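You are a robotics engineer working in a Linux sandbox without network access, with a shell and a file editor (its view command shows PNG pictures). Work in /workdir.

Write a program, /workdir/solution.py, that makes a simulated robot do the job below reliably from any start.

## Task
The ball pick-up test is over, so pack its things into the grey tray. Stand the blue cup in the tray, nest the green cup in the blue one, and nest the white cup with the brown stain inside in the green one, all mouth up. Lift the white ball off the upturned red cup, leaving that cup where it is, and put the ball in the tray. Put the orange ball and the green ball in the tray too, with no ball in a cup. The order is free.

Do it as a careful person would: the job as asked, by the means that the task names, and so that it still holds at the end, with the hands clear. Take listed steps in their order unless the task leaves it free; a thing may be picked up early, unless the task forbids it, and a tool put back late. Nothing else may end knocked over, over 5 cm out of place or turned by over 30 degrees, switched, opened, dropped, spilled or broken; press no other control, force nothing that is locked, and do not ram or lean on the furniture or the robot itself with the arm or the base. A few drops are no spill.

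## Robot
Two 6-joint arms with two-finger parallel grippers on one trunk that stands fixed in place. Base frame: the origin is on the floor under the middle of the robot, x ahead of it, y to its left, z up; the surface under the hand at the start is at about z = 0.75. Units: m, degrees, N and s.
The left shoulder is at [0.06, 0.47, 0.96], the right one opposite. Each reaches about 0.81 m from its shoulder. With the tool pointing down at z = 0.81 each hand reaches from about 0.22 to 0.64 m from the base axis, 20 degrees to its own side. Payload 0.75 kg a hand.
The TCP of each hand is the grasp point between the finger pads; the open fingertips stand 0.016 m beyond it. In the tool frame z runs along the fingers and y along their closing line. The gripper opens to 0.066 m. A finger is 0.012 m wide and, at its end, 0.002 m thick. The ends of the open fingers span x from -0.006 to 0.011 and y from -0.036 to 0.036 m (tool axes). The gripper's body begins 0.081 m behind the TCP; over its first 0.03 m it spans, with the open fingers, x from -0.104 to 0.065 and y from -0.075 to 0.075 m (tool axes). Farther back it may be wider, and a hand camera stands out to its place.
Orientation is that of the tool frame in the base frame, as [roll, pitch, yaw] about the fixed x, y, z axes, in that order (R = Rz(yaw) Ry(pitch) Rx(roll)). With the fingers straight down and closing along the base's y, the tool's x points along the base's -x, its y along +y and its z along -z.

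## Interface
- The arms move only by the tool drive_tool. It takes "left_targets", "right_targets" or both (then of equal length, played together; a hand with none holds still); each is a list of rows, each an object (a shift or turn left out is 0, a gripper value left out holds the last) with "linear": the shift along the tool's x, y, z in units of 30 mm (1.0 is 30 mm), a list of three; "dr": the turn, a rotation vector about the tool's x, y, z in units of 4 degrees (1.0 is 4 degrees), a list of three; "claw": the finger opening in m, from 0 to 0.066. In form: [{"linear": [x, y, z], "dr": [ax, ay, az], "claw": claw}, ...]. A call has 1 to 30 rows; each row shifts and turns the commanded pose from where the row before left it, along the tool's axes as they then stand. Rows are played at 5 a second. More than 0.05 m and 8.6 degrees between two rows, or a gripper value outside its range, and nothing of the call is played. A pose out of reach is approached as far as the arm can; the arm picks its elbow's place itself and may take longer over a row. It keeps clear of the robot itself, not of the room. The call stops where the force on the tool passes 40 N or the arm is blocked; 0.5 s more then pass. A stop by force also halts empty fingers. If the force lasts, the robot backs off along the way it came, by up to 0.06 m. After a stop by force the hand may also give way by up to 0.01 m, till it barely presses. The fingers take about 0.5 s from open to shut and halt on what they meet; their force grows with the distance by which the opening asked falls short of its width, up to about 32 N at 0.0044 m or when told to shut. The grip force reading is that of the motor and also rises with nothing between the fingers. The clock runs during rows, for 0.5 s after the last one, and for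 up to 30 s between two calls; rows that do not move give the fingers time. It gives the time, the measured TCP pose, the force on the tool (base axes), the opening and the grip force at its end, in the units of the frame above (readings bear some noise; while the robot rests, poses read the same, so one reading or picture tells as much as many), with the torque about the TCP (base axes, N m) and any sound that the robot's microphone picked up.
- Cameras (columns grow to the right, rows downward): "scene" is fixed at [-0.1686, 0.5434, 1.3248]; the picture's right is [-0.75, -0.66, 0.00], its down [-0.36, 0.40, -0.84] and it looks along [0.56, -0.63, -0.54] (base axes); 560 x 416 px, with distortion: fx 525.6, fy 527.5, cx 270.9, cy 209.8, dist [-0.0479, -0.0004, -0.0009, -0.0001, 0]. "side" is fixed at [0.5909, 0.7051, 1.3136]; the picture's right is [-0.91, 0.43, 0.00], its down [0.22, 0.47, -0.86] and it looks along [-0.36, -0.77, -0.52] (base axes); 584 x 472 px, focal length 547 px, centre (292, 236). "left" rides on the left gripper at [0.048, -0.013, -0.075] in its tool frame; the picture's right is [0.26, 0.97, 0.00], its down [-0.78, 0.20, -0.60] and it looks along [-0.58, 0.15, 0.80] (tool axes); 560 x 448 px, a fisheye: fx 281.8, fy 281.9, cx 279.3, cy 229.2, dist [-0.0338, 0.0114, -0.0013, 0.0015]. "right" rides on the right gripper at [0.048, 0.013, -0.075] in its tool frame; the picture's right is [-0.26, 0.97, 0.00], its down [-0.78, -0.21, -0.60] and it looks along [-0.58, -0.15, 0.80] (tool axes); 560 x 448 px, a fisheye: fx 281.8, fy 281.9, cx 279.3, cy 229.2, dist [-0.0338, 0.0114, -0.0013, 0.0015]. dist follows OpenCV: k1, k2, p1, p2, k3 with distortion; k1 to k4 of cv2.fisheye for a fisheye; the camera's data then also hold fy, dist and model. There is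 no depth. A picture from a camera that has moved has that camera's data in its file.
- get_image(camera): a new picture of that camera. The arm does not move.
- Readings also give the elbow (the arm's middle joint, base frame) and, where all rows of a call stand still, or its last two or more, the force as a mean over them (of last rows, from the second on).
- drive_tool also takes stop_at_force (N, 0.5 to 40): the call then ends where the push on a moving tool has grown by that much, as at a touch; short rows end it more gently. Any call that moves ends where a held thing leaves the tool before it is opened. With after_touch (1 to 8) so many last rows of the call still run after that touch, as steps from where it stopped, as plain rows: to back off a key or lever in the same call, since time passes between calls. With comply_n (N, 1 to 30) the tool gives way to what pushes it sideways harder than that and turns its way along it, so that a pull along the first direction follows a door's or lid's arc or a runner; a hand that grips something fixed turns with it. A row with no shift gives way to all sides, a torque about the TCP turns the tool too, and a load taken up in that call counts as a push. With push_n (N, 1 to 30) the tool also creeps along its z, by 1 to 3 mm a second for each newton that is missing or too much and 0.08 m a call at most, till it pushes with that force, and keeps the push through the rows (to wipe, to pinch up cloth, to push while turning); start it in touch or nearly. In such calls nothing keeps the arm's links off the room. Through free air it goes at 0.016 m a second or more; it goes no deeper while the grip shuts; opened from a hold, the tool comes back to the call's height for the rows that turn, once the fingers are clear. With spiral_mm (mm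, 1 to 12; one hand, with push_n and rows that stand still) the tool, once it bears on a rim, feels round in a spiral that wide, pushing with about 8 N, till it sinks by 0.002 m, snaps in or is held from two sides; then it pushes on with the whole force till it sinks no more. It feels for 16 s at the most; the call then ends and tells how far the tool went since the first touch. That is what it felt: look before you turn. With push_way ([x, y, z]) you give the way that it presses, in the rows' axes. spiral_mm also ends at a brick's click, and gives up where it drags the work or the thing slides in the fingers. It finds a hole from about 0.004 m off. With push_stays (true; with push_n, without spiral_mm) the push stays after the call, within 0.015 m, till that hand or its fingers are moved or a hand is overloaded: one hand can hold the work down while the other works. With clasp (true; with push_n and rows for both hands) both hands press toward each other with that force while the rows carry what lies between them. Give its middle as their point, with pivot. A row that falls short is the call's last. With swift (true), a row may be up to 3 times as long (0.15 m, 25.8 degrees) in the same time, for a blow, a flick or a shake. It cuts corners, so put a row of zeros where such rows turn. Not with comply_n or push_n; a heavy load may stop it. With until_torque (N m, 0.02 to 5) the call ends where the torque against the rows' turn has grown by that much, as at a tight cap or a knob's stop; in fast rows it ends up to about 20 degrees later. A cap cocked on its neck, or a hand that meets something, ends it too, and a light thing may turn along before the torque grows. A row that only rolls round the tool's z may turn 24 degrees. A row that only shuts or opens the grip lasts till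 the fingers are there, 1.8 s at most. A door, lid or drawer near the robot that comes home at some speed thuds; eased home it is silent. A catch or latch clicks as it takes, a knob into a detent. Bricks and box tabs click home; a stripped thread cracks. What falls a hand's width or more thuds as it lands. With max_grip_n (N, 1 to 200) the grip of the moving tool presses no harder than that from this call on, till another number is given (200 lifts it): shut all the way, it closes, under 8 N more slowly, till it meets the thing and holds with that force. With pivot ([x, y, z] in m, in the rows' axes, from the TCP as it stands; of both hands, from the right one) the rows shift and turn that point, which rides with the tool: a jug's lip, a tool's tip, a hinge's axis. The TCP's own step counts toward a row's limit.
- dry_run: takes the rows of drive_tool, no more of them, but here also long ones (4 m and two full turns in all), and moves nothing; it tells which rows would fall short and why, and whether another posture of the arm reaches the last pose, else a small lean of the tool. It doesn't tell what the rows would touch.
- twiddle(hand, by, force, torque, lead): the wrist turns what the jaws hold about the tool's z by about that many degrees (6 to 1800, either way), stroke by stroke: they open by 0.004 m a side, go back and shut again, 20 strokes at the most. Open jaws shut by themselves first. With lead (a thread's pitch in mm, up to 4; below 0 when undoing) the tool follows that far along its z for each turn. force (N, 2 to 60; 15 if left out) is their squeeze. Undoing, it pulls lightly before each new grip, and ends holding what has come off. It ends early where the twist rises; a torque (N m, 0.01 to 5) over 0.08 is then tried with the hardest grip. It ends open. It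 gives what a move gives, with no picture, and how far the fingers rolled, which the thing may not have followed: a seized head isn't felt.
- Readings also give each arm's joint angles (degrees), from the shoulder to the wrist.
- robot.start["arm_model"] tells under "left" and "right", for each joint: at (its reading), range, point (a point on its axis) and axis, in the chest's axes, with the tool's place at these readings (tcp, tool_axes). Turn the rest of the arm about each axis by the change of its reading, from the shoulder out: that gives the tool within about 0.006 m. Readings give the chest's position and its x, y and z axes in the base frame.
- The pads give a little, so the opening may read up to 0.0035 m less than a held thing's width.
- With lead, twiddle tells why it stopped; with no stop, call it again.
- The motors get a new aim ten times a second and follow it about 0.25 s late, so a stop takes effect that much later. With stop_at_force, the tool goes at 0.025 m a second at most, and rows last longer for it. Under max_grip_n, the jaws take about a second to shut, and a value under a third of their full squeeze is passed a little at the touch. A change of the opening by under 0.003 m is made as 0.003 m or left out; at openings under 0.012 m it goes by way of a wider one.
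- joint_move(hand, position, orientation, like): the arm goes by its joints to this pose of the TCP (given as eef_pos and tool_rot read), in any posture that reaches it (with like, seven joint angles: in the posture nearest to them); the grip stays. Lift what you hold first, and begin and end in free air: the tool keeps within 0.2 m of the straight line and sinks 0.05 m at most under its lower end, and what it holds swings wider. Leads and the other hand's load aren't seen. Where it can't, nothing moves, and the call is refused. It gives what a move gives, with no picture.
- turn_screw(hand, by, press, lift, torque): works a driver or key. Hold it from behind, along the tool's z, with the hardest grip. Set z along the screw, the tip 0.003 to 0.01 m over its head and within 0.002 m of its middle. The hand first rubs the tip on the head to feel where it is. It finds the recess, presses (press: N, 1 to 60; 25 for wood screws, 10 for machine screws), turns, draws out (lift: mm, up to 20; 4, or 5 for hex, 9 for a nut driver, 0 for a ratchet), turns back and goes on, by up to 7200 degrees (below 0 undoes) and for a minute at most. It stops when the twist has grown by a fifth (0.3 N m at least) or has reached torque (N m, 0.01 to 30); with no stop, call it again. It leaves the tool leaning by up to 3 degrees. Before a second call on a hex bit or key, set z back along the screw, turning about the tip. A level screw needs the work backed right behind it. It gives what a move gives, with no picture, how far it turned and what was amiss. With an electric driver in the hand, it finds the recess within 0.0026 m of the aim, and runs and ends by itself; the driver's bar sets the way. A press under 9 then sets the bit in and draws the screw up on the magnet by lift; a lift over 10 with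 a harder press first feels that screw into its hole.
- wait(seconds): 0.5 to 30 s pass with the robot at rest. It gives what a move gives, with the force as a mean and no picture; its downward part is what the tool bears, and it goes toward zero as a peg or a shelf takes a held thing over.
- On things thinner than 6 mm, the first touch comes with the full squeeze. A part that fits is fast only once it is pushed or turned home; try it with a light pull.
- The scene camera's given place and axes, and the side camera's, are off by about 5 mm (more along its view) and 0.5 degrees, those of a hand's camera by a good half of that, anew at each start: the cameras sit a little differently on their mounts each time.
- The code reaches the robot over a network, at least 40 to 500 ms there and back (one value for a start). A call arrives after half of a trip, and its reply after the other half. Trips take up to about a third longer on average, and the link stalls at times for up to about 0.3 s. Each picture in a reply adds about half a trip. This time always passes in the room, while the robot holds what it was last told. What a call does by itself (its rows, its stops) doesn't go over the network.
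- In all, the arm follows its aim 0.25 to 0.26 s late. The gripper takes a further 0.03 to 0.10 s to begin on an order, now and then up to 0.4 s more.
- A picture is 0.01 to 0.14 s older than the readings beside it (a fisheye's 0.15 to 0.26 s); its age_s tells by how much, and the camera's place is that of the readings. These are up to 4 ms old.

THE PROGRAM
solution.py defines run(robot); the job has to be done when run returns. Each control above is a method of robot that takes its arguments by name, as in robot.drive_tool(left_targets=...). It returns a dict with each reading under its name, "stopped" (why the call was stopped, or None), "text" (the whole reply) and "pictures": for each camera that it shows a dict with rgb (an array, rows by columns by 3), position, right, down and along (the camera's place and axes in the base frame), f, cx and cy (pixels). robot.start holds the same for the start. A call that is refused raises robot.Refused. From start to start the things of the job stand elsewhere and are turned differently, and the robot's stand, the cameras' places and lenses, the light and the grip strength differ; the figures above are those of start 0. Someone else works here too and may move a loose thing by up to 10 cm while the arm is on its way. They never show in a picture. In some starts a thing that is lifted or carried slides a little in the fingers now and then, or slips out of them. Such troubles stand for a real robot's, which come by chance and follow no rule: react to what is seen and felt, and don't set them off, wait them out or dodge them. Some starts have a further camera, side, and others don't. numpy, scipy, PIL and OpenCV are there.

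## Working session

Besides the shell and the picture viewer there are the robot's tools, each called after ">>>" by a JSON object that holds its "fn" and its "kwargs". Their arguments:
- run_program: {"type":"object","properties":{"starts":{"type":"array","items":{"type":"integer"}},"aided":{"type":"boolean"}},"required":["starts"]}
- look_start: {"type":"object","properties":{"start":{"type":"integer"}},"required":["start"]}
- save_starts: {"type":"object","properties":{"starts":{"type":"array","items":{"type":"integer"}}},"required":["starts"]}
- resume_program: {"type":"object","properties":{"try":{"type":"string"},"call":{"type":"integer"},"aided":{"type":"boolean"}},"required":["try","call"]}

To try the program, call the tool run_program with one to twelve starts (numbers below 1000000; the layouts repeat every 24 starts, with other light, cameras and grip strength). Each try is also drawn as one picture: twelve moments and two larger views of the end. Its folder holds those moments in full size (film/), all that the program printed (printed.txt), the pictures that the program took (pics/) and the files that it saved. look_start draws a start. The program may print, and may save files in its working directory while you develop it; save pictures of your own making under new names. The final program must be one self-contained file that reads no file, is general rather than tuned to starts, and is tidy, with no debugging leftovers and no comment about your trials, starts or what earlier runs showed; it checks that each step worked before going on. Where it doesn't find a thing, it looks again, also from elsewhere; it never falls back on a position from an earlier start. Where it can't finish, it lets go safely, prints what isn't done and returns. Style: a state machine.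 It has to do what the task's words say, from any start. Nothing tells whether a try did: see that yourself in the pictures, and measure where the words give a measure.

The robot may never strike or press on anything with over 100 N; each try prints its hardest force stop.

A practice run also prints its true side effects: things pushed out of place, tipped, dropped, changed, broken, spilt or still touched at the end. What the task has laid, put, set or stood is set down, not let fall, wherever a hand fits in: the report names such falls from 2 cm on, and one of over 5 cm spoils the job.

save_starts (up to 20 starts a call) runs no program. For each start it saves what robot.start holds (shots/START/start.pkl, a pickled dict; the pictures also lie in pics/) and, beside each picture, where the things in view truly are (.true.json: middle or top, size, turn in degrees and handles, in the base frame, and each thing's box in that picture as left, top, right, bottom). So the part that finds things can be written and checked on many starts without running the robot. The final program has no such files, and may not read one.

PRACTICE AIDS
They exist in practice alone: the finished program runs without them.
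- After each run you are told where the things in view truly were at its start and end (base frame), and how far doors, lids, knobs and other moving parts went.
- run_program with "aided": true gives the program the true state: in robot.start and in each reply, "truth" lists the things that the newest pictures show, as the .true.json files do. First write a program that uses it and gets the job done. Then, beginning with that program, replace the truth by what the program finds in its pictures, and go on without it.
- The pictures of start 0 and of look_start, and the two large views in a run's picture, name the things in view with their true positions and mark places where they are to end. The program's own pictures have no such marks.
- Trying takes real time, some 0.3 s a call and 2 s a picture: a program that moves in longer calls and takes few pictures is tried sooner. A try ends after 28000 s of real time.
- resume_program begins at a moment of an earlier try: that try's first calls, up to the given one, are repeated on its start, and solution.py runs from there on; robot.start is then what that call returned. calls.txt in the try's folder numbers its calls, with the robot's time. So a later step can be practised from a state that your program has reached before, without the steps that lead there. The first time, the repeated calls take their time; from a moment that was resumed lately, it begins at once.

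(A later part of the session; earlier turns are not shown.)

```bash
cd /workdir; mkdir -p dev view; cat > dev/lay.py <<'E'
import json,pickle,glob,numpy as np
for s in range(40):
    th={}
    L=[]
    for f in glob.glob(f'shots/{s}/pics/*.true.json'):
        for t in json.load(open(f))['things']:
            if 'centre' in t and ('cup' in t['name'] or 'ball' in t['name']):
                k=(t['name'],tuple(t['centre']))
                th[k]=t
    d=pickle.load(open(f'shots/{s}/start.pkl','rb'))
    print(s,list(d['pictures']),d['left_eef_pos'],d['right_eef_pos'],d['chest position'], d['pictures']['scene']['position'])
    for k,t in sorted(th.items()):
        print('    ',t['name'],t['centre'],t['size'],t['yaw'],t['tilt'],t['foot_top_z'])
E
python3 dev/lay.py | head -230
```

```text
0 ['scene', 'right', 'left', 'side'] [0.4012, 0.3068, 1.066] [0.3534, -0.0285, 1.0131] [-0.0, 0.0, 0.9599] [-0.1686  0.5434  1.3248]
     ball tray [0.336, -0.028, 0.764] [0.17, 0.11, 0.028] 106.0 0 [0.75, 0.778]
     small plastic cup [0.281, 0.282, 0.772] [0.05, 0.05, 0.045] -99.0 0 [0.75, 0.795]
     small plastic cup [0.425, 0.239, 0.772] [0.05, 0.05, 0.045] 115.0 0 [0.75, 0.795]
     small plastic cup [0.587, 0.07, 0.774] [0.05, 0.05, 0.045] -90.0 180 [0.752, 0.797]
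     stained plastic cup [0.343, 0.163, 0.772] [0.05, 0.05, 0.045] -14.0 0 [0.75, 0.795]
     table tennis ball [0.34, -0.174, 0.77] [0.04, 0.04, 0.04] 44.0 0 [0.75, 0.79]
     table tennis ball [0.524, -0.099, 0.77] [0.04, 0.04, 0.04] -85.0 0 [0.75, 0.79]
     table tennis ball [0.587, 0.07, 0.816] [0.04, 0.04, 0.04] -90.0 0 [0.796, 0.836]
1 ['scene', 'right', 'left', 'side'] [0.4259, 0.2333, 1.0017] [0.336, -0.1107, 1.0046] [0.0, -0.0, 0.9599] [ 0.8218 -0.1485  1.5021]
     ball tray [0.293, -0.071, 0.764] [0.17, 0.11, 0.028] 85.0 0 [0.75, 0.778]
     small plastic cup [0.343, 0.295, 0.772] [0.05, 0.05, 0.045] 36.0 0 [0.75, 0.795]
     small plastic cup [0.364, 0.212, 0.772] [0.05, 0.05, 0.045] -103.0 0 [0.75, 0.795]
     stained plastic cup [0.279, 0.066, 0.772] [0.05, 0.05, 0.045] -154.0 0 [0.75, 0.795]
     table tennis ball [0.303, -0.279, 0.77] [0.04, 0.04, 0.04] -24.0 0 [0.75, 0.79]
     table tennis ball [0.476, -0.201, 0.77] [0.04, 0.04, 0.04] -14.0 0 [0.75, 0.79]
     table tennis ball [0.537, 0.02, 0.816] [0.04, 0.04, 0.04] -90.0 0 [0.796, 0.836]
2 ['scene', 'right', 'left', 'side'] [0.3669, 0.3496, 1.0776] [0.3511, -0.041, 0.9787] [0.0001, 0.0, 0.9602] [0.83   0.3796 1.568 ]
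     ball tray [0.459, 0.052, 0.764] [0.17, 0.11, 0.028] -90.0 0 [0.75, 0.778]
     small plastic cup [0.305, 0.253, 0.772] [0.05, 0.05, 0.045] -52.0 0 [0.75, 0.795]
     small plastic cup [0.371, 0.451, 0.772] [0.05, 0.05, 0.045] -75.0 0 [0.75, 0.795]
     small plastic cup [0.587, 0.07, 0.774] [0.05, 0.05, 0.045] -90.0 180 [0.752, 0.797]
     stained plastic cup [0.32, 0.144, 0.772] [0.05, 0.05, 0.045] -63.0 0 [0.75, 0.795]
     table tennis ball [0.386, -0.235, 0.77] [0.04, 0.04, 0.04] -101.0 0 [0.75, 0.79]
     table tennis ball [0.42, -0.123, 0.77] [0.04, 0.04, 0.04] 20.0 0 [0.75, 0.79]
     table tennis ball [0.587, 0.07, 0.816] [0.04, 0.04, 0.04] -90.0 0 [0.796, 0.836]
3 ['scene', 'right', 'left', 'side'] [0.2645, 0.1195, 1.0838] [0.3957, -0.4705, 1.0365] [0.0001, -0.0001, 0.9599] [0.7779 0.3686 1.5617]
     ball tray [0.374, -0.086, 0.764] [0.17, 0.11, 0.028] 82.0 0 [0.75, 0.778]
     small plastic cup [0.342, 0.136, 0.772] [0.05, 0.05, 0.045] -42.0 0 [0.75, 0.795]
     small plastic cup [0.429, 0.207, 0.772] [0.05, 0.05, 0.045] -51.0 0 [0.75, 0.795]
     stained plastic cup [0.203, 0.258, 0.772] [0.05, 0.05, 0.045] -99.0 0 [0.75, 0.795]
     table tennis ball [0.414, -0.226, 0.77] [0.04, 0.04, 0.04] -35.0 0 [0.75, 0.79]
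     table tennis ball [0.521, -0.197, 0.77] [0.04, 0.04, 0.04] 112.0 0 [0.75, 0.79]
     table tennis ball [0.587, 0.07, 0.816] [0.04, 0.04, 0.04] -90.0 0 [0.796, 0.836]
4 ['scene', 'right', 'left', 'side'] [0.2983, 0.1918, 1.0955] [0.3239, -0.1435, 1.0222] [0.0003, 0.0, 0.9602] [0.8141 0.4986 1.3524]
     ball tray [0.339, -0.104, 0.764] [0.17, 0.11, 0.028] -17.0 0 [0.75, 0.778]
     small plastic cup [0.342, 0.165, 0.772] [0.05, 0.05, 0.045] 109.0 0 [0.75, 0.795]
     small plastic cup [0.415, 0.316, 0.772] [0.05, 0.05, 0.045] -67.0 0 [0.75, 0.795]
     small plastic cup [0.587, -0.03, 0.774] [0.05, 0.05, 0.045] -90.0 180 [0.752, 0.797]
     stained plastic cup [0.229, 0.025, 0.772] [0.05, 0.05, 0.045] -102.0 0 [0.75, 0.795]
     table tennis ball [0.334, -0.35, 0.77] [0.04, 0.04, 0.04] -93.0 0 [0.75, 0.79]
     table tennis ball [0.487, -0.128, 0.77] [0.04, 0.04, 0.04] 145.0 0 [0.75, 0.79]
     table tennis ball [0.587, -0.03, 0.816] [0.04, 0.04, 0.04] -90.0 0 [0.796, 0.836]
5 ['scene', 'right', 'left', 'side'] [0.3617, 0.2102, 1.0459] [0.2808, -0.0726, 1.0699] [0.0, 0.0001, 0.96] [0.7529 0.5111 1.3669]
     ball tray [0.382, 0.042, 0.764] [0.17, 0.11, 0.028] -73.0 0 [0.75, 0.778]
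     small plastic cup [0.274, 0.196, 0.772] [0.05, 0.05, 0.045] -178.0 0 [0.75, 0.795]
     small plastic cup [0.361, 0.28, 0.772] [0.05, 0.05, 0.045] 69.0 0 [0.75, 0.795]
     stained plastic cup [0.224, 0.015, 0.772] [0.05, 0.05, 0.045] 31.0 0 [0.75, 0.795]
     table tennis ball [0.368, -0.342, 0.77] [0.04, 0.04, 0.04] 0.0 0 [0.75, 0.79]
     table tennis ball [0.432, -0.316, 0.77] [0.04, 0.04, 0.04] -59.0 0 [0.75, 0.79]
     table tennis ball [0.537, 0.02, 0.816] [0.04, 0.04, 0.04] -90.0 0 [0.796, 0.836]
6 ['scene', 'right', 'left', 'side'] [0.2948, 0.1969, 1.1089] [0.2825, -0.0649, 1.0651] [0.0, 0.0, 0.96] [0.6286 0.6038 1.4508]
     ball tray [0.365, -0.043, 0.764] [0.17, 0.11, 0.028] 84.0 0 [0.75, 0.778]
     small plastic cup [0.321, 0.123, 0.772] [0.05, 0.05, 0.045] 144.0 0 [0.75, 0.795]
     small plastic cup [0.36, 0.357, 0.772] [0.05, 0.05, 0.045] 54.0 0 [0.75, 0.795]
     small plastic cup [0.537, -0.03, 0.774] [0.05, 0.05, 0.045] -90.0 180 [0.752, 0.797]
     stained plastic cup [0.239, 0.211, 0.772] [0.05, 0.05, 0.045] -37.0 0 [0.75, 0.795]
     table tennis ball [0.318, -0.405, 0.77] [0.04, 0.04, 0.04] 2.0 0 [0.75, 0.79]
     table tennis ball [0.36, -0.252, 0.77] [0.04, 0.04, 0.04] 138.0 0 [0.75, 0.79]
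     table tennis ball [0.537, -0.03, 0.816] [0.04, 0.04, 0.04] -90.0 0 [0.796, 0.836]
7 ['scene', 'right', 'left', 'side'] [0.3153, 0.1626, 1.0728] [0.3328, -0.1188, 1.013] [0.0001, -0.0, 0.96] [0.7669 0.5557 1.3518]
     ball tray [0.366, -0.033, 0.764] [0.17, 0.11, 0.028] 97.0 0 [0.75, 0.778]
     small plastic cup [0.248, 0.251, 0.772] [0.05, 0.05, 0.045] 10.0 0 [0.75, 0.795]
     small plastic cup [0.412, 0.205, 0.772] [0.05, 0.05, 0.045] 58.0 0 [0.75, 0.795]
     small plastic cup [0.587, 0.07, 0.774] [0.05, 0.05, 0.045] -90.0 180 [0.752, 0.797]
     stained plastic cup [0.24, 0.113, 0.772] [0.05, 0.05, 0.045] 176.0 0 [0.75, 0.795]
     table tennis ball [0.387, -0.234, 0.77] [0.04, 0.04, 0.04] 39.0 0 [0.75, 0.79]
     table tennis ball [0.486, -0.27, 0.77] [0.04, 0.04, 0.04] 174.0 0 [0.75, 0.79]
     table tennis ball [0.587, 0.07, 0.816] [0.04, 0.04, 0.04] -90.0 0 [0.796, 0.836]
8 ['scene', 'right', 'left', 'side'] [0.3146, 0.1636, 1.0414] [0.3961, -0.4703, 1.0363] [0.0, -0.0001, 0.9599] [0.8613 0.4627 1.4679]
     ball tray [0.309, -0.051, 0.764] [0.17, 0.11, 0.028] -170.0 0 [0.75, 0.778]
     small plastic cup [0.291, 0.346, 0.772] [0.05, 0.05, 0.045] 110.0 0 [0.75, 0.795]
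     small plastic cup [0.357, 0.212, 0.772] [0.05, 0.05, 0.045] -67.0 0 [0.75, 0.795]
     stained plastic cup [0.202, 0.132, 0.772] [0.05, 0.05, 0.045] 108.0 0 [0.75, 0.795]
     table tennis ball [0.429, -0.374, 0.77] [0.04, 0.04, 0.04] 62.0 0 [0.75, 0.79]
     table tennis ball [0.587, 0.02, 0.816] [0.04, 0.04, 0.04] -90.0 0 [0.796, 0.836]
     table tennis ball [0.651, -0.25, 0.77] [0.04, 0.04, 0.04] 83.0 0 [0.75, 0.79]
9 ['scene', 'right', 'left', 'side'] [0.3413, 0.0937, 0.9796] [0.3108, -0.1689, 1.1113] [-0.0, -0.0, 0.9602] [0.8265 0.237  1.5489]
     ball tray [0.37, -0.159, 0.764] [0.17, 0.11, 0.028] -52.0 0 [0.75, 0.778]
     small plastic cup [0.252, 0.146, 0.772] [0.05, 0.05, 0.045] 167.0 0 [0.75, 0.795]
     small plastic cup [0.343, 0.124, 0.772] [0.05, 0.05, 0.045] 39.0 0 [0.75, 0.795]
     stained plastic cup [0.341, 0.003, 0.772] [0.05, 0.05, 0.045] 145.0 0 [0.75, 0.795]
     table tennis ball [0.372, -0.326, 0.77] [0.04, 0.04, 0.04] 166.0 0 [0.75, 0.79]
     table tennis ball [0.556, -0.318, 0.77] [0.04, 0.04, 0.04] 105.0 0 [0.75, 0.79]
     table tennis ball [0.587, -0.13, 0.816] [0.04, 0.04, 0.04] -90.0 0 [0.796, 0.836]
10 ['scene', 'right', 'left', 'side'] [0.3208, 0.2689, 1.1065] [0.279, -0.0789, 1.0687] [-0.0, -0.0, 0.96] [ 0.7955 -0.1772  1.656 ]
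     ball tray [0.263, -0.074, 0.764] [0.17, 0.11, 0.028] -81.0 0 [0.75, 0.778]
     small plastic cup [0.248, 0.319, 0.772] [0.05, 0.05, 0.045] -116.0 0 [0.75, 0.795]
     small plastic cup [0.344, 0.297, 0.772] [0.05, 0.05, 0.045] 81.0 0 [0.75, 0.795]
     small plastic cup [0.537, 0.02, 0.774] [0.05, 0.05, 0.045] -90.0 180 [0.752, 0.797]
     stained plastic cup [0.339, 0.167, 0.772] [0.05, 0.05, 0.045] -24.0 0 [0.75, 0.795]
     table tennis ball [0.355, -0.239, 0.77] [0.04, 0.04, 0.04] -24.0 0 [0.75, 0.79]
     table tennis ball [0.537, 0.02, 0.816] [0.04, 0.04, 0.04] -90.0 0 [0.796, 0.836]
     table tennis ball [0.558, -0.27, 0.77] [0.04, 0.04, 0.04] -154.0 0 [0.75, 0.79]
11 ['scene', 'right', 'left', 'side'] [0.3517, 0.2272, 1.0487] [0.2898, -0.0134, 1.046] [-0.0, -0.0001, 0.96] [ 0.6396 -0.4197  1.5958]
     ball tray [0.366, 0.001, 0.764] [0.17, 0.11, 0.028] -32.0 0 [0.75, 0.778]
     small plastic cup [0.37, 0.234, 0.772] [0.05, 0.05, 0.045] 142.0 0 [0.75, 0.795]
     small plastic cup [0.417, 0.388, 0.772] [0.05, 0.05, 0.045] -15.0 0 [0.75, 0.795]
     small plastic cup [0.587, 0.07, 0.774] [0.05, 0.05, 0.045] -90.0 180 [0.752, 0.797]
     stained plastic cup [0.267, 0.256, 0.772] [0.05, 0.05, 0.045] -137.0 0 [0.75, 0.795]
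     table tennis ball [0.36, -0.332, 0.77] [0.04, 0.04, 0.04] 21.0 0 [0.75, 0.79]
     table tennis ball [0.507, -0.159, 0.77] [0.04, 0.04, 0.04] 135.0 0 [0.75, 0.79]
     table tennis ball [0.587, 0.07, 0.816] [0.04, 0.04, 0.04] -90.0 0 [0.796, 0.836]
12 ['scene', 'right', 'left', 'side'] [0.3489, 0.0608, 0.9796] [0.3038, -0.182, 1.0801] [-0.0001, 0.0, 0.96] [ 0.8455 -0.4509  1.5062]
     ball tray [0.418, -0.137, 0.764] [0.17, 0.11, 0.028] -15.0 0 [0.75, 0.778]
     small plastic cup [0.379, 0.028, 0.772] [0.05, 0.05, 0.045] -92.0 0 [0.75, 0.795]
     small plastic cup [0.407, 0.186, 0.772] [0.05, 0.05, 0.045] 28.0 0 [0.75, 0.795]
     stained plastic cup [0.244, -0.012, 0.772] [0.05, 0.05, 0.045] 126.0 0 [0.75, 0.795]
     table tennis ball [0.388, -0.333, 0.77] [0.04, 0.04, 0.04] 30.0 0 [0.75, 0.79]
     table tennis ball [0.572, -0.322, 0.77] [0.04, 0.04, 0.04] -22.0 0 [0.75, 0.79]
     table tennis ball [0.587, -0.13, 0.816] [0.04, 0.04, 0.04] -90.0 0 [0.796, 0.836]
13 ['scene', 'right', 'left', 'side'] [0.4009, 0.3499, 1.1033] [0.289, 0.0162, 0.9781] [-0.0, 0.0001, 0.96] [ 0.7678 -0.2741  1.4029]
     ball tray [0.314, 0.029, 0.764] [0.17, 0.11, 0.028] 156.0 0 [0.75, 0.778]
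     small plastic cup [0.334, 0.451, 0.772] [0.05, 0.05, 0.045] -65.0 0 [0.75, 0.795]
     small plastic cup [0.354, 0.21, 0.772] [0.05, 0.05, 0.045] -71.0 0 [0.75, 0.795]
     small plastic cup [0.537, 0.07, 0.774] [0.05, 0.05, 0.045] -90.0 180 [0.752, 0.797]
     stained plastic cup [0.233, 0.173, 0.772] [0.05, 0.05, 0.045] 88.0 0 [0.75, 0.795]
     table tennis ball [0.282, -0.152, 0.77] [0.04, 0.04, 0.04] -93.0 0 [0.75, 0.79]
     table tennis ball [0.344, -0.119, 0.77] [0.04, 0.04, 0.04] 157.0 0 [0.75, 0.79]
     table tennis ball [0.537, 0.07, 0.816] [0.04, 0.04, 0.04] -90.0 0 [0.796, 0.836]
14 ['scene', 'right', 'left', 'side'] [0.3071, 0.1771, 1.0712] [0.2792, -0.0785, 1.0636] [0.0, 0.0001, 0.9601] [ 0.79   -0.3153  1.589 ]
     ball tray [0.387, -0.008, 0.764] [0.17, 0.11, 0.028] 74.0 0 [0.75, 0.778]
     small plastic cup [0.25, 0.384, 0.772] [0.05, 0.05, 0.045] -82.0 0 [0.75, 0.795]
     small plastic cup [0.408, 0.194, 0.772] [0.05, 0.05, 0.045] -55.0 0 [0.75, 0.795]
     small plastic cup [0.587, 0.07, 0.774] [0.05, 0.05, 0.045] -90.0 180 [0.752, 0.797]
     stained plastic cup [0.256, 0.1, 0.772] [0.05, 0.05, 0.045] 123.0 0 [0.75, 0.795]
     table tennis ball [0.403, -0.312, 0.77] [0.04, 0.04, 0.04] -176.0 0 [0.75, 0.79]
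     table tennis ball [0.556, -0.159, 0.77] [0.04, 0.04, 0.04] 159.0 0 [0.75, 0.79]
     table tennis ball [0.587, 0.07, 0.816] [0.04, 0.04, 0.04] -90.0 0 [0.796, 0.836]
15 ['scene', 'right', 'left', 'side'] [0.3225, 0.1467, 1.0613] [0.261, -0.1261, 1.0883] [-0.0001, -0.0, 0.9602] [ 0.5458 -0.7578  1.4444]
     ball tray [0.414, -0.122, 0.764] [0.17, 0.11, 0.028] -80.0 0 [0.75, 0.778]
     small plastic cup [0.351, 0.26, 0.772] [0.05, 0.05, 0.045] -29.0 0 [0.75, 0.795]
     small plastic cup [0.412, 0.09, 0.772] [0.05, 0.05, 0.045] 18.0 0 [0.75, 0.795]
     stained plastic cup [0.238, 0.046, 0.772] [0.05, 0.05, 0.045] 1.0 0 [0.75, 0.795]
     table tennis ball [0.294, -0.31, 0.77] [0.04, 0.04, 0.04] -126.0 0 [0.75, 0.79]
     table tennis ball [0.587, -0.03, 0.816] [0.04, 0.04, 0.04] -90.0 0 [0.796, 0.836]
     table tennis ball [0.64, -0.309, 0.77] [0.04, 0.04, 0.04] -106.0 0 [0.75, 0.79]
16 ['scene', 'right', 'left', 'side'] [0.336, 0.2494, 1.0908] [0.3496, -0.052, 0.9785] [0.0001, 0.0, 0.9602] [0.802  0.1451 1.5136]
     ball tray [0.39, 0.02, 0.764] [0.17, 0.11, 0.028] -90.0 0 [0.75, 0.778]
     small plastic cup [0.281, 0.376, 0.772] [0.05, 0.05, 0.045] 36.0 0 [0.75, 0.795]
     small plastic cup [0.334, 0.154, 0.772] [0.05, 0.05, 0.045] 168.0 0 [0.75, 0.795]
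     small plastic cup [0.537, 0.07, 0.774] [0.05, 0.05, 0.045] -90.0 180 [0.752, 0.797]
     stained plastic cup [0.252, 0.213, 0.772] [0.05, 0.05, 0.045] -8.0 0 [0.75, 0.795]
     table tennis ball [0.317, -0.12, 0.77] [0.04, 0.04, 0.04] 81.0 0 [0.75, 0.79]
     table tennis ball [0.408, -0.104, 0.77] [0.04, 0.04, 0.04] 76.0 0 [0.75, 0.79]
     table tennis ball [0.537, 0.07, 0.816] [0.04, 0.04, 0.04] -90.0 0 [0.796, 0.836]
17 ['scene', 'right', 'left', 'side'] [0.3764, 0.3209, 1.0352] [0.3509, -0.0462, 0.9791] [0.0, -0.0, 0.96] [ 0.9264 -0.2007  1.5835]
     ball tray [0.45, 0.11, 0.764] [0.17, 0.11, 0.028] 65.0 0 [0.75, 0.778]
     small plastic cup [0.349, 0.289, 0.772] [0.05, 0.05, 0.045] -4.0 0 [0.75, 0.795]
     small plastic cup [0.393, 0.374, 0.772] [0.05, 0.05, 0.045] 157.0 0 [0.75, 0.795]
     small plastic cup [0.637, 0.12, 0.774] [0.05, 0.05, 0.045] -90.0 180 [0.752, 0.797]
     stained plastic cup [0.236, 0.221, 0.772] [0.05, 0.05, 0.045] 77.0 0 [0.75, 0.795]
     table tennis ball [0.419, -0.22, 0.77] [0.04, 0.04, 0.04] 130.0 0 [0.75, 0.79]
     table tennis ball [0.637, 0.12, 0.816] [0.04, 0.04, 0.04] -90.0 0 [0.796, 0.836]
     table tennis ball [0.64, -0.205, 0.77] [0.04, 0.04, 0.04] -30.0 0 [0.75, 0.79]
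18 ['scene', 'right', 'left', 'side'] [0.281, 0.0738, 1.0643] [0.413, -0.2821, 1.0089] [0.0002, 0.0002, 0.9599] [0.382  0.6796 1.4245]
     ball tray [0.477, -0.157, 0.764] [0.17, 0.11, 0.028] -106.0 0 [0.75, 0.778]
     small plastic cup [0.385, 0.283, 0.772] [0.05, 0.05, 0.045] 31.0 0 [0.75, 0.795]
     small plastic cup [0.449, 0.007, 0.772] [0.05, 0.05, 0.045] 55.0 0 [0.75, 0.795]
     small plastic cup [0.637, -0.08, 0.774] [0.05, 0.05, 0.045] -90.0 180 [0.752, 0.797]
     stained plastic cup [0.238, -0.039, 0.772] [0.05, 0.05, 0.045] -176.0 0 [0.75, 0.795]
     table tennis ball [0.402, -0.471, 0.77] [0.04, 0.04, 0.04] -98.0 0 [0.75, 0.79]
     table tennis ball [0.609, -0.269, 0.77] [0.04, 0.04, 0.04] 80.0 0 [0.75, 0.79]
     table tennis ball [0.637, -0.08, 0.816] [0.04, 0.04, 0.04] -90.0 0 [0.796, 0.836]
19 ['scene', 'right', 'left', 'side'] [0.3135, 0.1656, 1.0902] [0.3663, -0.2012, 1.0396] [-0.0, 0.0001, 0.9599] [0.7377 1.036  1.538 ]
     ball tray [0.358, -0.112, 0.764] [0.17, 0.11, 0.028] -52.0 0 [0.75, 0.778]
     small plastic cup [0.249, 0.283, 0.772] [0.05, 0.05, 0.045] 147.0 0 [0.75, 0.795]
     small plastic cup [0.401, 0.053, 0.772] [0.05, 0.05, 0.045] 166.0 0 [0.75, 0.795]
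     small plastic cup [0.587, -0.03, 0.774] [0.05, 0.05, 0.045] -90.0 180 [0.752, 0.797]
     stained plastic cup [0.276, 0.094, 0.772] [0.05, 0.05, 0.045] 21.0 0 [0.75, 0.795]
     table tennis ball [0.331, -0.337, 0.77] [0.04, 0.04, 0.04] 9.0 0 [0.75, 0.79]
     table tennis ball [0.587, -0.03, 0.816] [0.04, 0.04, 0.04] -90.0 0 [0.796, 0.836]
     table tennis ball [0.678, -0.223, 0.77] [0.04, 0.04, 0.04] -44.0 0 [0.75, 0.79]
20 ['scene', 'right', 'left', 'side'] [0.3138, 0.2776, 1.0737] [0.345, -0.0799, 1.0253] [-0.0002, 0.0003, 0.96] [ 0.7422 -0.5077  1.3892]
     ball tray [0.34, -0.058, 0.764] [0.17, 0.11, 0.028] -152.0 0 [0.75, 0.778]
     small plastic cup [0.356, 0.246, 0.772] [0.05, 0.05, 0.045] 93.0 0 [0.75, 0.795]
     small plastic cup [0.357, 0.38, 0.772] [0.05, 0.05, 0.045] -126.0 0 [0.75, 0.795]
     small plastic cup [0.587, 0.07, 0.774] [0.05, 0.05, 0.045] -90.0 180 [0.752, 0.797]
     stained plastic cup [0.269, 0.121, 0.772] [0.05, 0.05, 0.045] 75.0 0 [0.75, 0.795]
     table tennis ball [0.385, -0.272, 0.77] [0.04, 0.04, 0.04] 128.0 0 [0.75, 0.79]
     table tennis ball [0.489, -0.015, 0.77] [0.04, 0.04, 0.04] 49.0 0 [0.75, 0.79]
     table tennis ball [0.587, 0.07, 0.816] [0.04, 0.04, 0.04] -90.0 0 [0.796, 0.836]
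21 ['scene', 'right', 'left', 'side'] [0.3726, 0.2673, 1.0302] [0.2882, -0.0281, 1.0506] [0.0, -0.0001, 0.9602] [0.6406 0.6256 1.4019]
     ball tray [0.396, 0.073, 0.764] [0.17, 0.11, 0.028] -81.0 0 [0.75, 0.778]
     small plastic cup [0.32, 0.367, 0.772] [0.05, 0.05, 0.045] 140.0 0 [0.75, 0.795]
     small plastic cup [0.376, 0.234, 0.772] [0.05, 0.05, 0.045] -11.0 0 [0.75, 0.795]
     stained plastic cup [0.283, 0.096, 0.772] [0.05, 0.05, 0.045] 84.0 0 [0.75, 0.795]
     table tennis ball [0.288, -0.209, 0.77] [0.04, 0.04, 0.04] 175.0 0 [0.75, 0.79]
     table tennis ball [0.361, -0.115, 0.77] [0.04, 0.04, 0.04] 85.0 0 [0.75, 0.79]
     table tennis ball [0.537, 0.07, 0.816] [0.04, 0.04, 0.04] -90.0 0 [0.796, 0.836]
22 ['scene', 'right', 'left', 'side'] [0.2689, 0.1091, 1.0871] [0.3316, -0.1242, 1.04] [-0.0, 0.0, 0.96] [0.741  0.5582 1.4876]
     ball tray [0.277, -0.141, 0.764] [0.17, 0.11, 0.028] -99.0 0 [0.75, 0.778]
     small plastic cup [0.219, 0.287, 0.772] [0.05, 0.05, 0.045] 54.0 0 [0.75, 0.795]
     small plastic cup [0.342, 0.052, 0.772] [0.05, 0.05, 0.045] 104.0 0 [0.75, 0.795]
     small plastic cup [0.537, -0.03, 0.774] [0.05, 0.05, 0.045] -90.0 180 [0.752, 0.797]
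     stained plastic cup [0.245, 0.154, 0.772] [0.05, 0.05, 0.045] -87.0 0 [0.75, 0.795]
     table tennis ball [0.357, -0.363, 0.77] [0.04, 0.04, 0.04] 99.0 0 [0.75, 0.79]
     table tennis ball [0.537, -0.03, 0.816] [0.04, 0.04, 0.04] -90.0 0 [0.796, 0.836]
     table tennis ball [0.594, -0.189, 0.77] [0.04, 0.04, 0.04] -162.0 0 [0.75, 0.79]
23 ['scene', 'right', 'left', 'side'] [0.2884, 0.0316, 1.0431] [0.3957, -0.4705, 1.0369] [0.0003, -0.0, 0.96] [0.7043 0.5349 1.47  ]
     ball tray [0.34, -0.234, 0.764] [0.17, 0.11, 0.028] -172.0 0 [0.75, 0.778]
     small plastic cup [0.29, 0.208, 0.772] [0.05, 0.05, 0.045] 133.0 0 [0.75, 0.795]
     small plastic cup [0.31, -0.038, 0.772] [0.05, 0.05, 0.045] 1.0 0 [0.75, 0.795]
     stained plastic cup [0.202, -0.019, 0.772] [0.05, 0.05, 0.045] -119.0 0 [0.75, 0.795]
     table tennis ball [0.35, -0.343, 0.77] [0.04, 0.04, 0.04] 4.0 0 [0.75, 0.79]
     table tennis ball [0.587, -0.13, 0.816] [0.04, 0.04, 0.04] -90.0 0 [0.796, 0.836]
     table tennis ball [0.634, -0.31, 0.77] [0.04, 0.04, 0.04] 148.0 0 [0.75, 0.79]
24 ['scene', 'right', 'left', 'side'] [0.4411, 0.3293, 1.0208] [0.2824, -0.0663, 1.0671] [-0.0, 0.0001, 0.96] [ 0.7223 -0.2853  1.5255]
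     ball tray [0.336, -0.028, 0.764] [0.17, 0.11, 0.028] 106.0 0 [0.75, 0.778]
     small plastic cup [0.281, 0.282, 0.772] [0.05, 0.05, 0.045] -99.0 0 [0.75, 0.795]
     small plastic cup [0.425, 0.239, 0.772] [0.05, 0.05, 0.045] 115.0 0 [0.75, 0.795]
     stained plastic cup [0.343, 0.163, 0.772] [0.05, 0.05, 0.045] -14.0 0 [0.75, 0.795]
     table tennis ball [0.34, -0.174, 0.77] [0.04, 0.04, 0.04] 44.0 0 [0.75, 0.79]
     table tennis ball [0.524, -0.099, 0.77] [0.04, 0.04, 0.04] -85.0 0 [0.75, 0.79]
     table tennis ball [0.587, 0.07, 0.816] [0.04, 0.04, 0.04] -90.0 0 [0.796, 0.836]
25 ['scene', 'right', 'left', 'side'] [0.3091, 0.1731, 1.0826] [0.3447, -0.0813, 1.0351] [0.0001, 0.0, 0.96] [0.596  0.5022 1.4814]
     ball tray [0.293, -0.071, 0.764] [0.17, 0.11, 0.028] 85.0 0 [0.75, 0.778]
     small plastic cup [0.343, 0.295, 0.772] [0.05, 0.05, 0.045] 36.0 0 [0.75, 0.795]
     small plastic cup [0.364, 0.212, 0.772] [0.05, 0.05, 0.045] -103.0 0 [0.75, 0.795]
     small plastic cup [0.537, 0.02, 0.774] [0.05, 0.05, 0.045] -90.0 180 [0.752, 0.797]
     stained plastic cup [0.279, 0.066, 0.772] [0.05, 0.05, 0.045] -154.0 0 [0.75, 0.795]
     table tennis ball [0.303, -0.279, 0.77] [0.04, 0.04, 0.04] -23.0 0 [0.75, 0.79]
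     table tennis ball [0.476, -0.201, 0.77] [0.04, 0.04, 0.04] -14.0 0 [0.75, 0.79]
     table tennis ball [0.537, 0.02, 0.816] [0.04, 0.04, 0.04] -90.0 0 [0.796, 0.836]
26 ['scene', 'right', 'left', 'side'] [0.3413, 0.3258, 1.0154] [0.3534, -0.0138, 0.9784] [0.0, -0.0001, 0.96] [0.8679 0.3595 1.5452]
     ball tray [0.459, 0.052, 0.764] [0.17, 0.11, 0.028] -90.0 0 [0.75, 0.778]
     small plastic cup [0.305, 0.253, 0.772] [0.05, 0.05, 0.045] -52.0 0 [0.75, 0.795]
     small plastic cup [0.371, 0.451, 0.772] [0.05, 0.05, 0.045] -75.0 0 [0.75, 0.795]
     small plastic cup [0.587, 0.07, 0.774] [0.05, 0.05, 0.045] -90.0 180 [0.752, 0.797]
     stained plastic cup [0.32, 0.144, 0.772] [0.05, 0.05, 0.045] -63.0 0 [0.75, 0.795]
```

```bash
cd /workdir; cat > dev/sheet.py <<'E'
import pickle,sys,numpy as np,cv2
cam=sys.argv[1]; starts=[int(a) for a in sys.argv[3:]]
ims=[]
for s in starts:
    d=pickle.load(open(f'shots/{s}/start.pkl','rb'))
    im=d['pictures'][cam]['rgb'].copy() if cam in d['pictures'] else np.zeros((416,560,3),np.uint8)
    im=cv2.resize(im,(560,416))
    cv2.putText(im,str(s),(5,20),0,0.7,(255,255,0),2)
    ims.append(im)
while len(ims)%3: ims.append(ims[0]*0)
cv2.imwrite(sys.argv[2],np.vstack([np.hstack(ims[i:i+3]) for i in range(0,len(ims),3)])[:,:,::-1])
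E
python3 dev/sheet.py scene view/s1.png 0 1 2 3 4 5 6 7 8 9 10 11; python3 dev/sheet.py scene view/s2.png 12 13 14 15 16 17 18 19 20 21 22 23
```

```text
(no output)
```

View /workdir/view/s1.png

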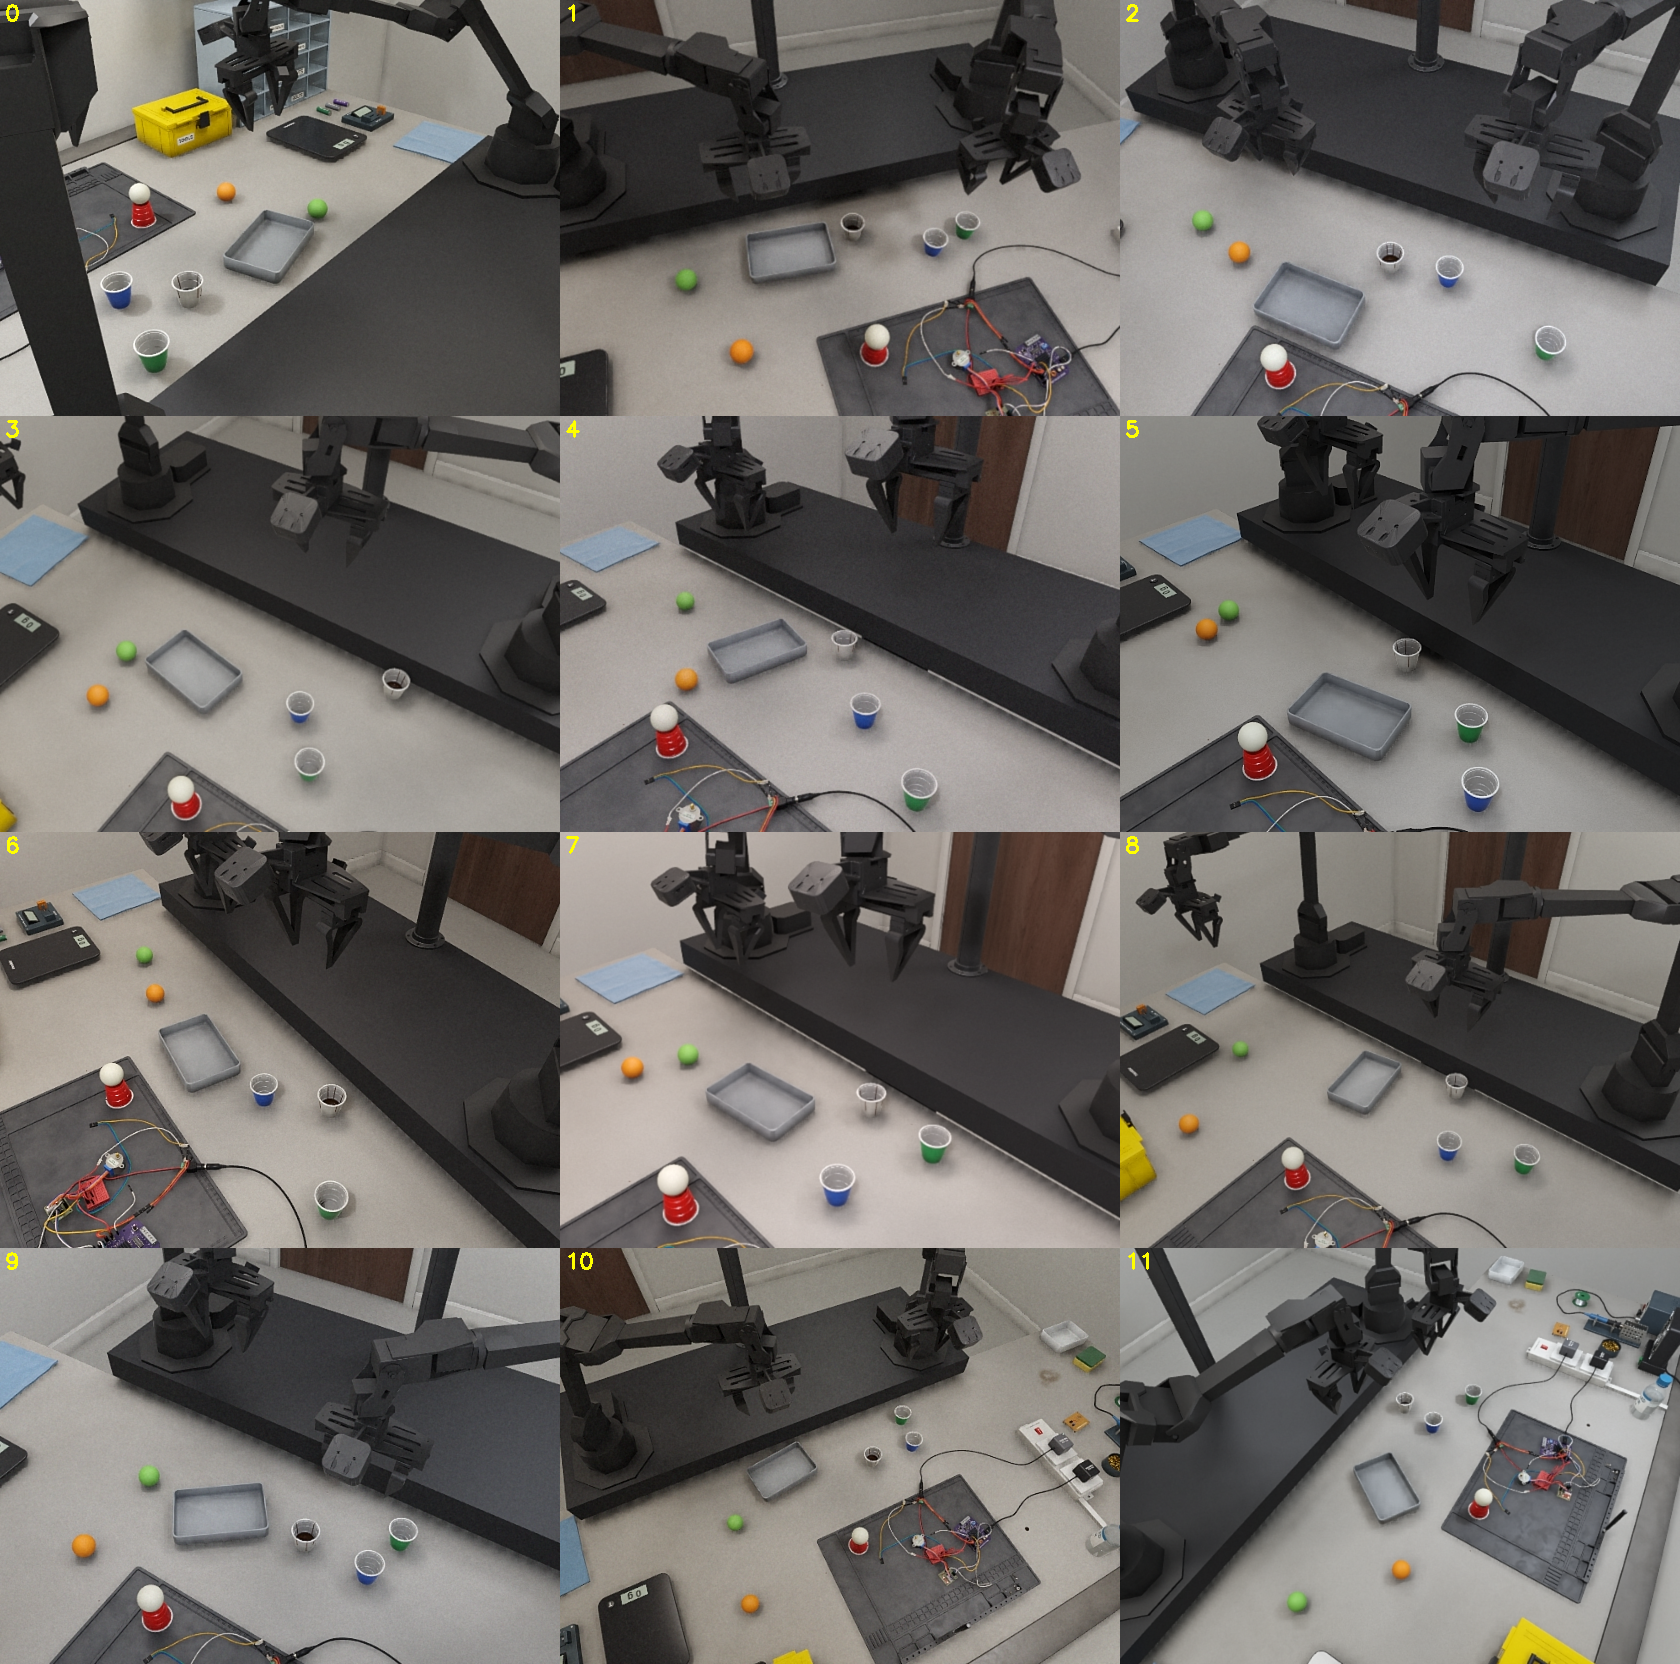

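View /workdir/view/s2.png

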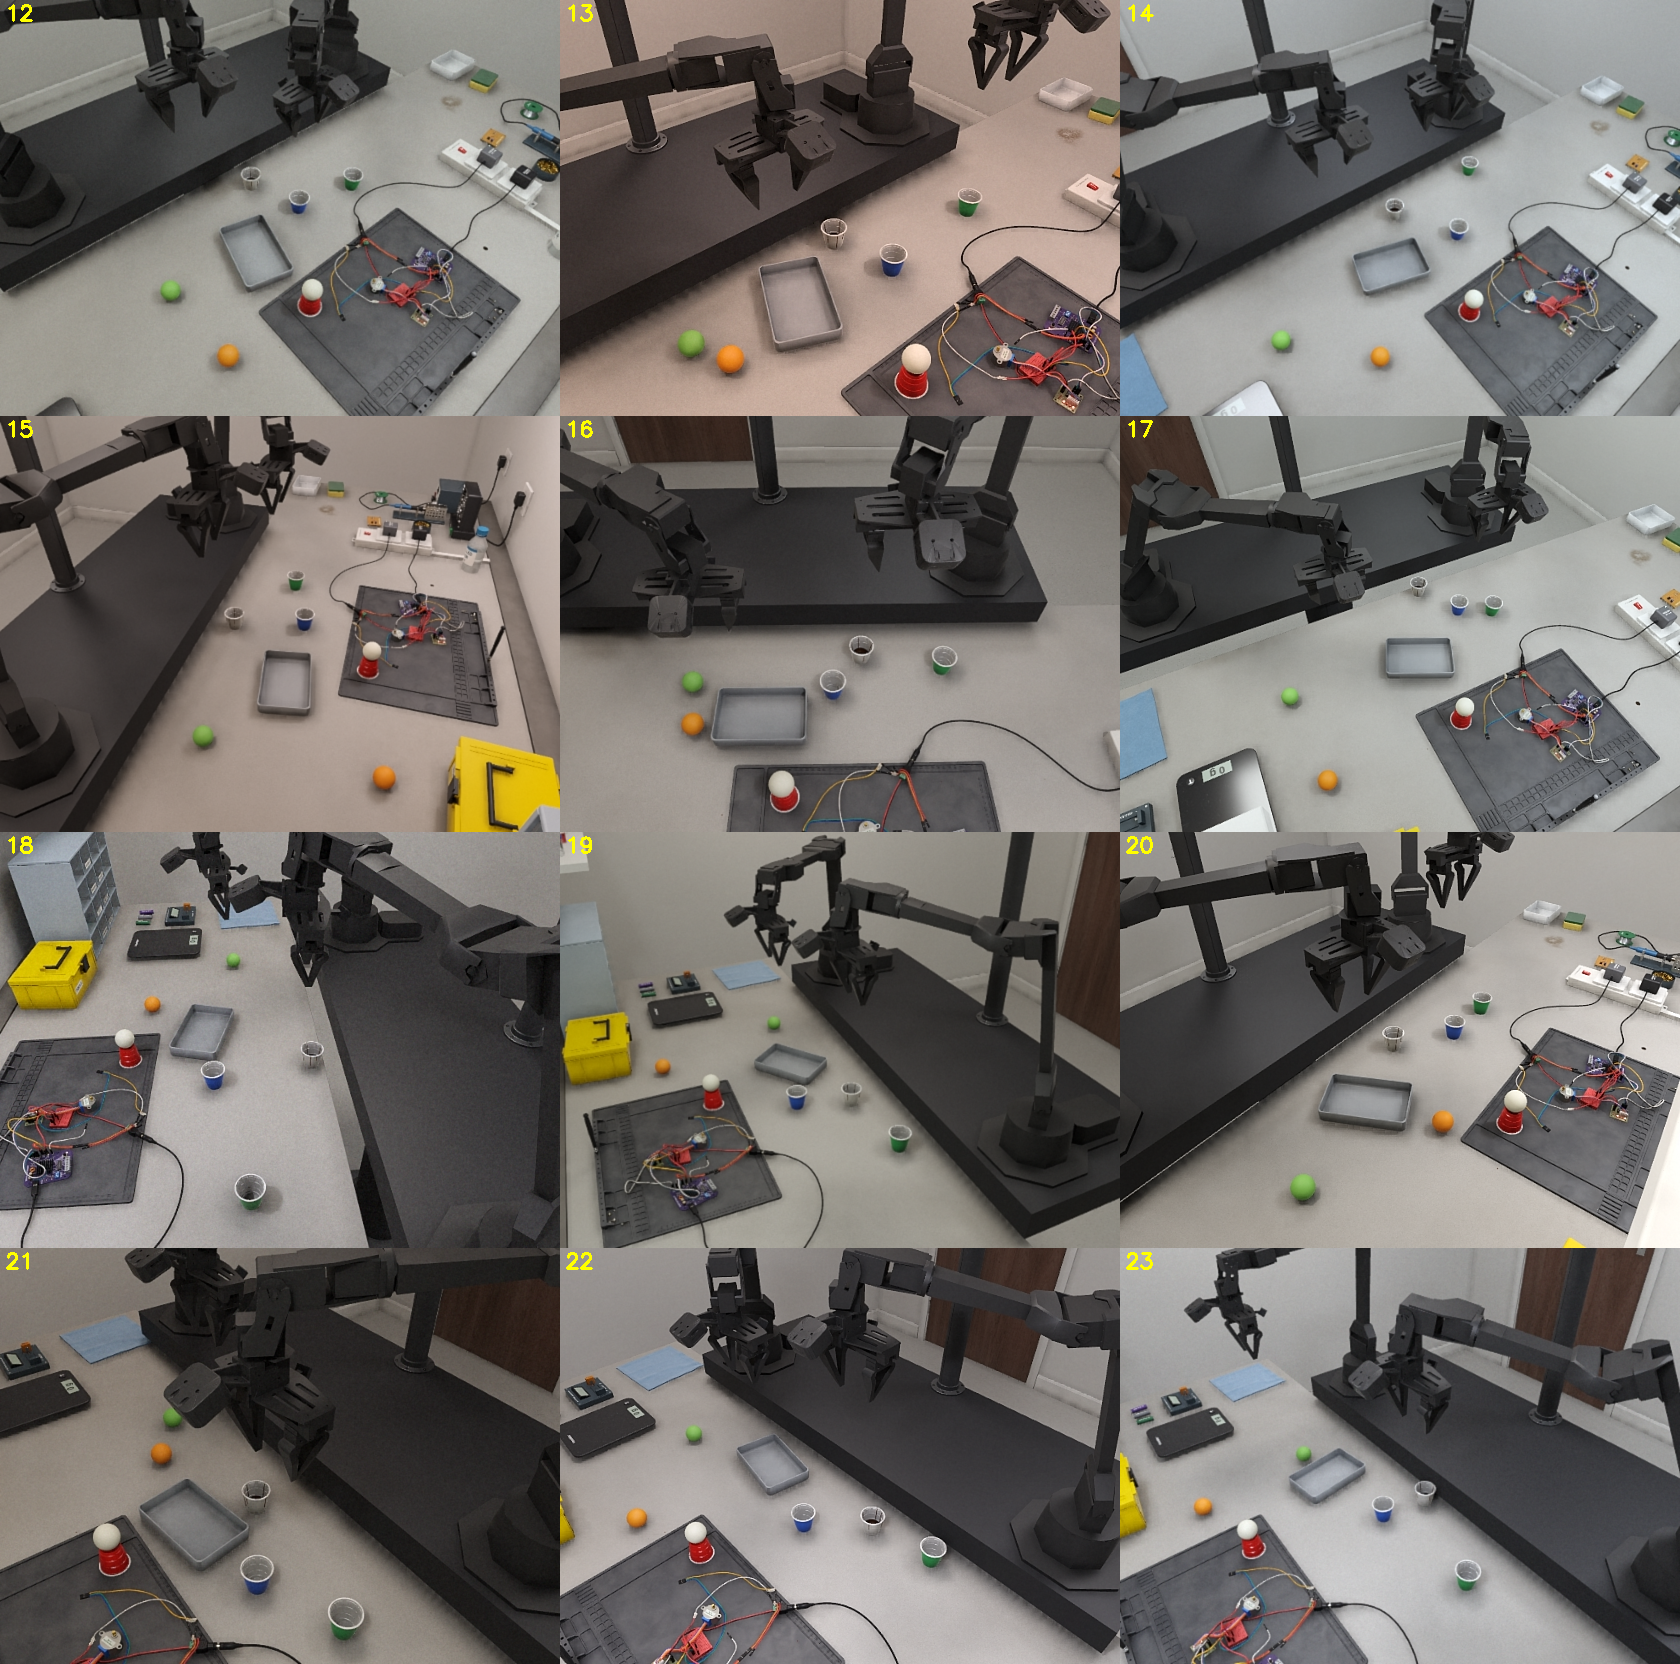

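```bash
cd /workdir; python3 dev/sheet.py left view/l1.png 1 2 3 4 9 12; python3 dev/sheet.py right view/r1.png 1 2 3 4 9 12; python3 - <<'E'
import pickle,cv2,numpy as np,json
ims=[]
for s,c in [(0,'scene'),(5,'scene'),(21,'scene'),(7,'scene')]:
    d=pickle.load(open(f'shots/{s}/start.pkl','rb'))
    im=d['pictures'][c]['rgb']
    row=[]
    for t in json.load(open(f'shots/{s}/pics/000_{c}.true.json'))['things']:
        if 'cup' in t['name'] and 'box' in t:
            b=t['box']; cx=(b[0]+b[2])//2; cy=(b[1]+b[3])//2
            cr=cv2.getRectSubPix(im,(64,64),(cx,cy))
            row.append(cv2.resize(cr,None,fx=5,fy=5,interpolation=cv2.INTER_CUBIC))
    while len(row)<4: row.append(row[0]*0)
    ims.append(np.hstack(row[:4]))
cv2.imwrite('view/cups.png',np.vstack(ims)[:,:,::-1])
E
```

```text
(no output)
```

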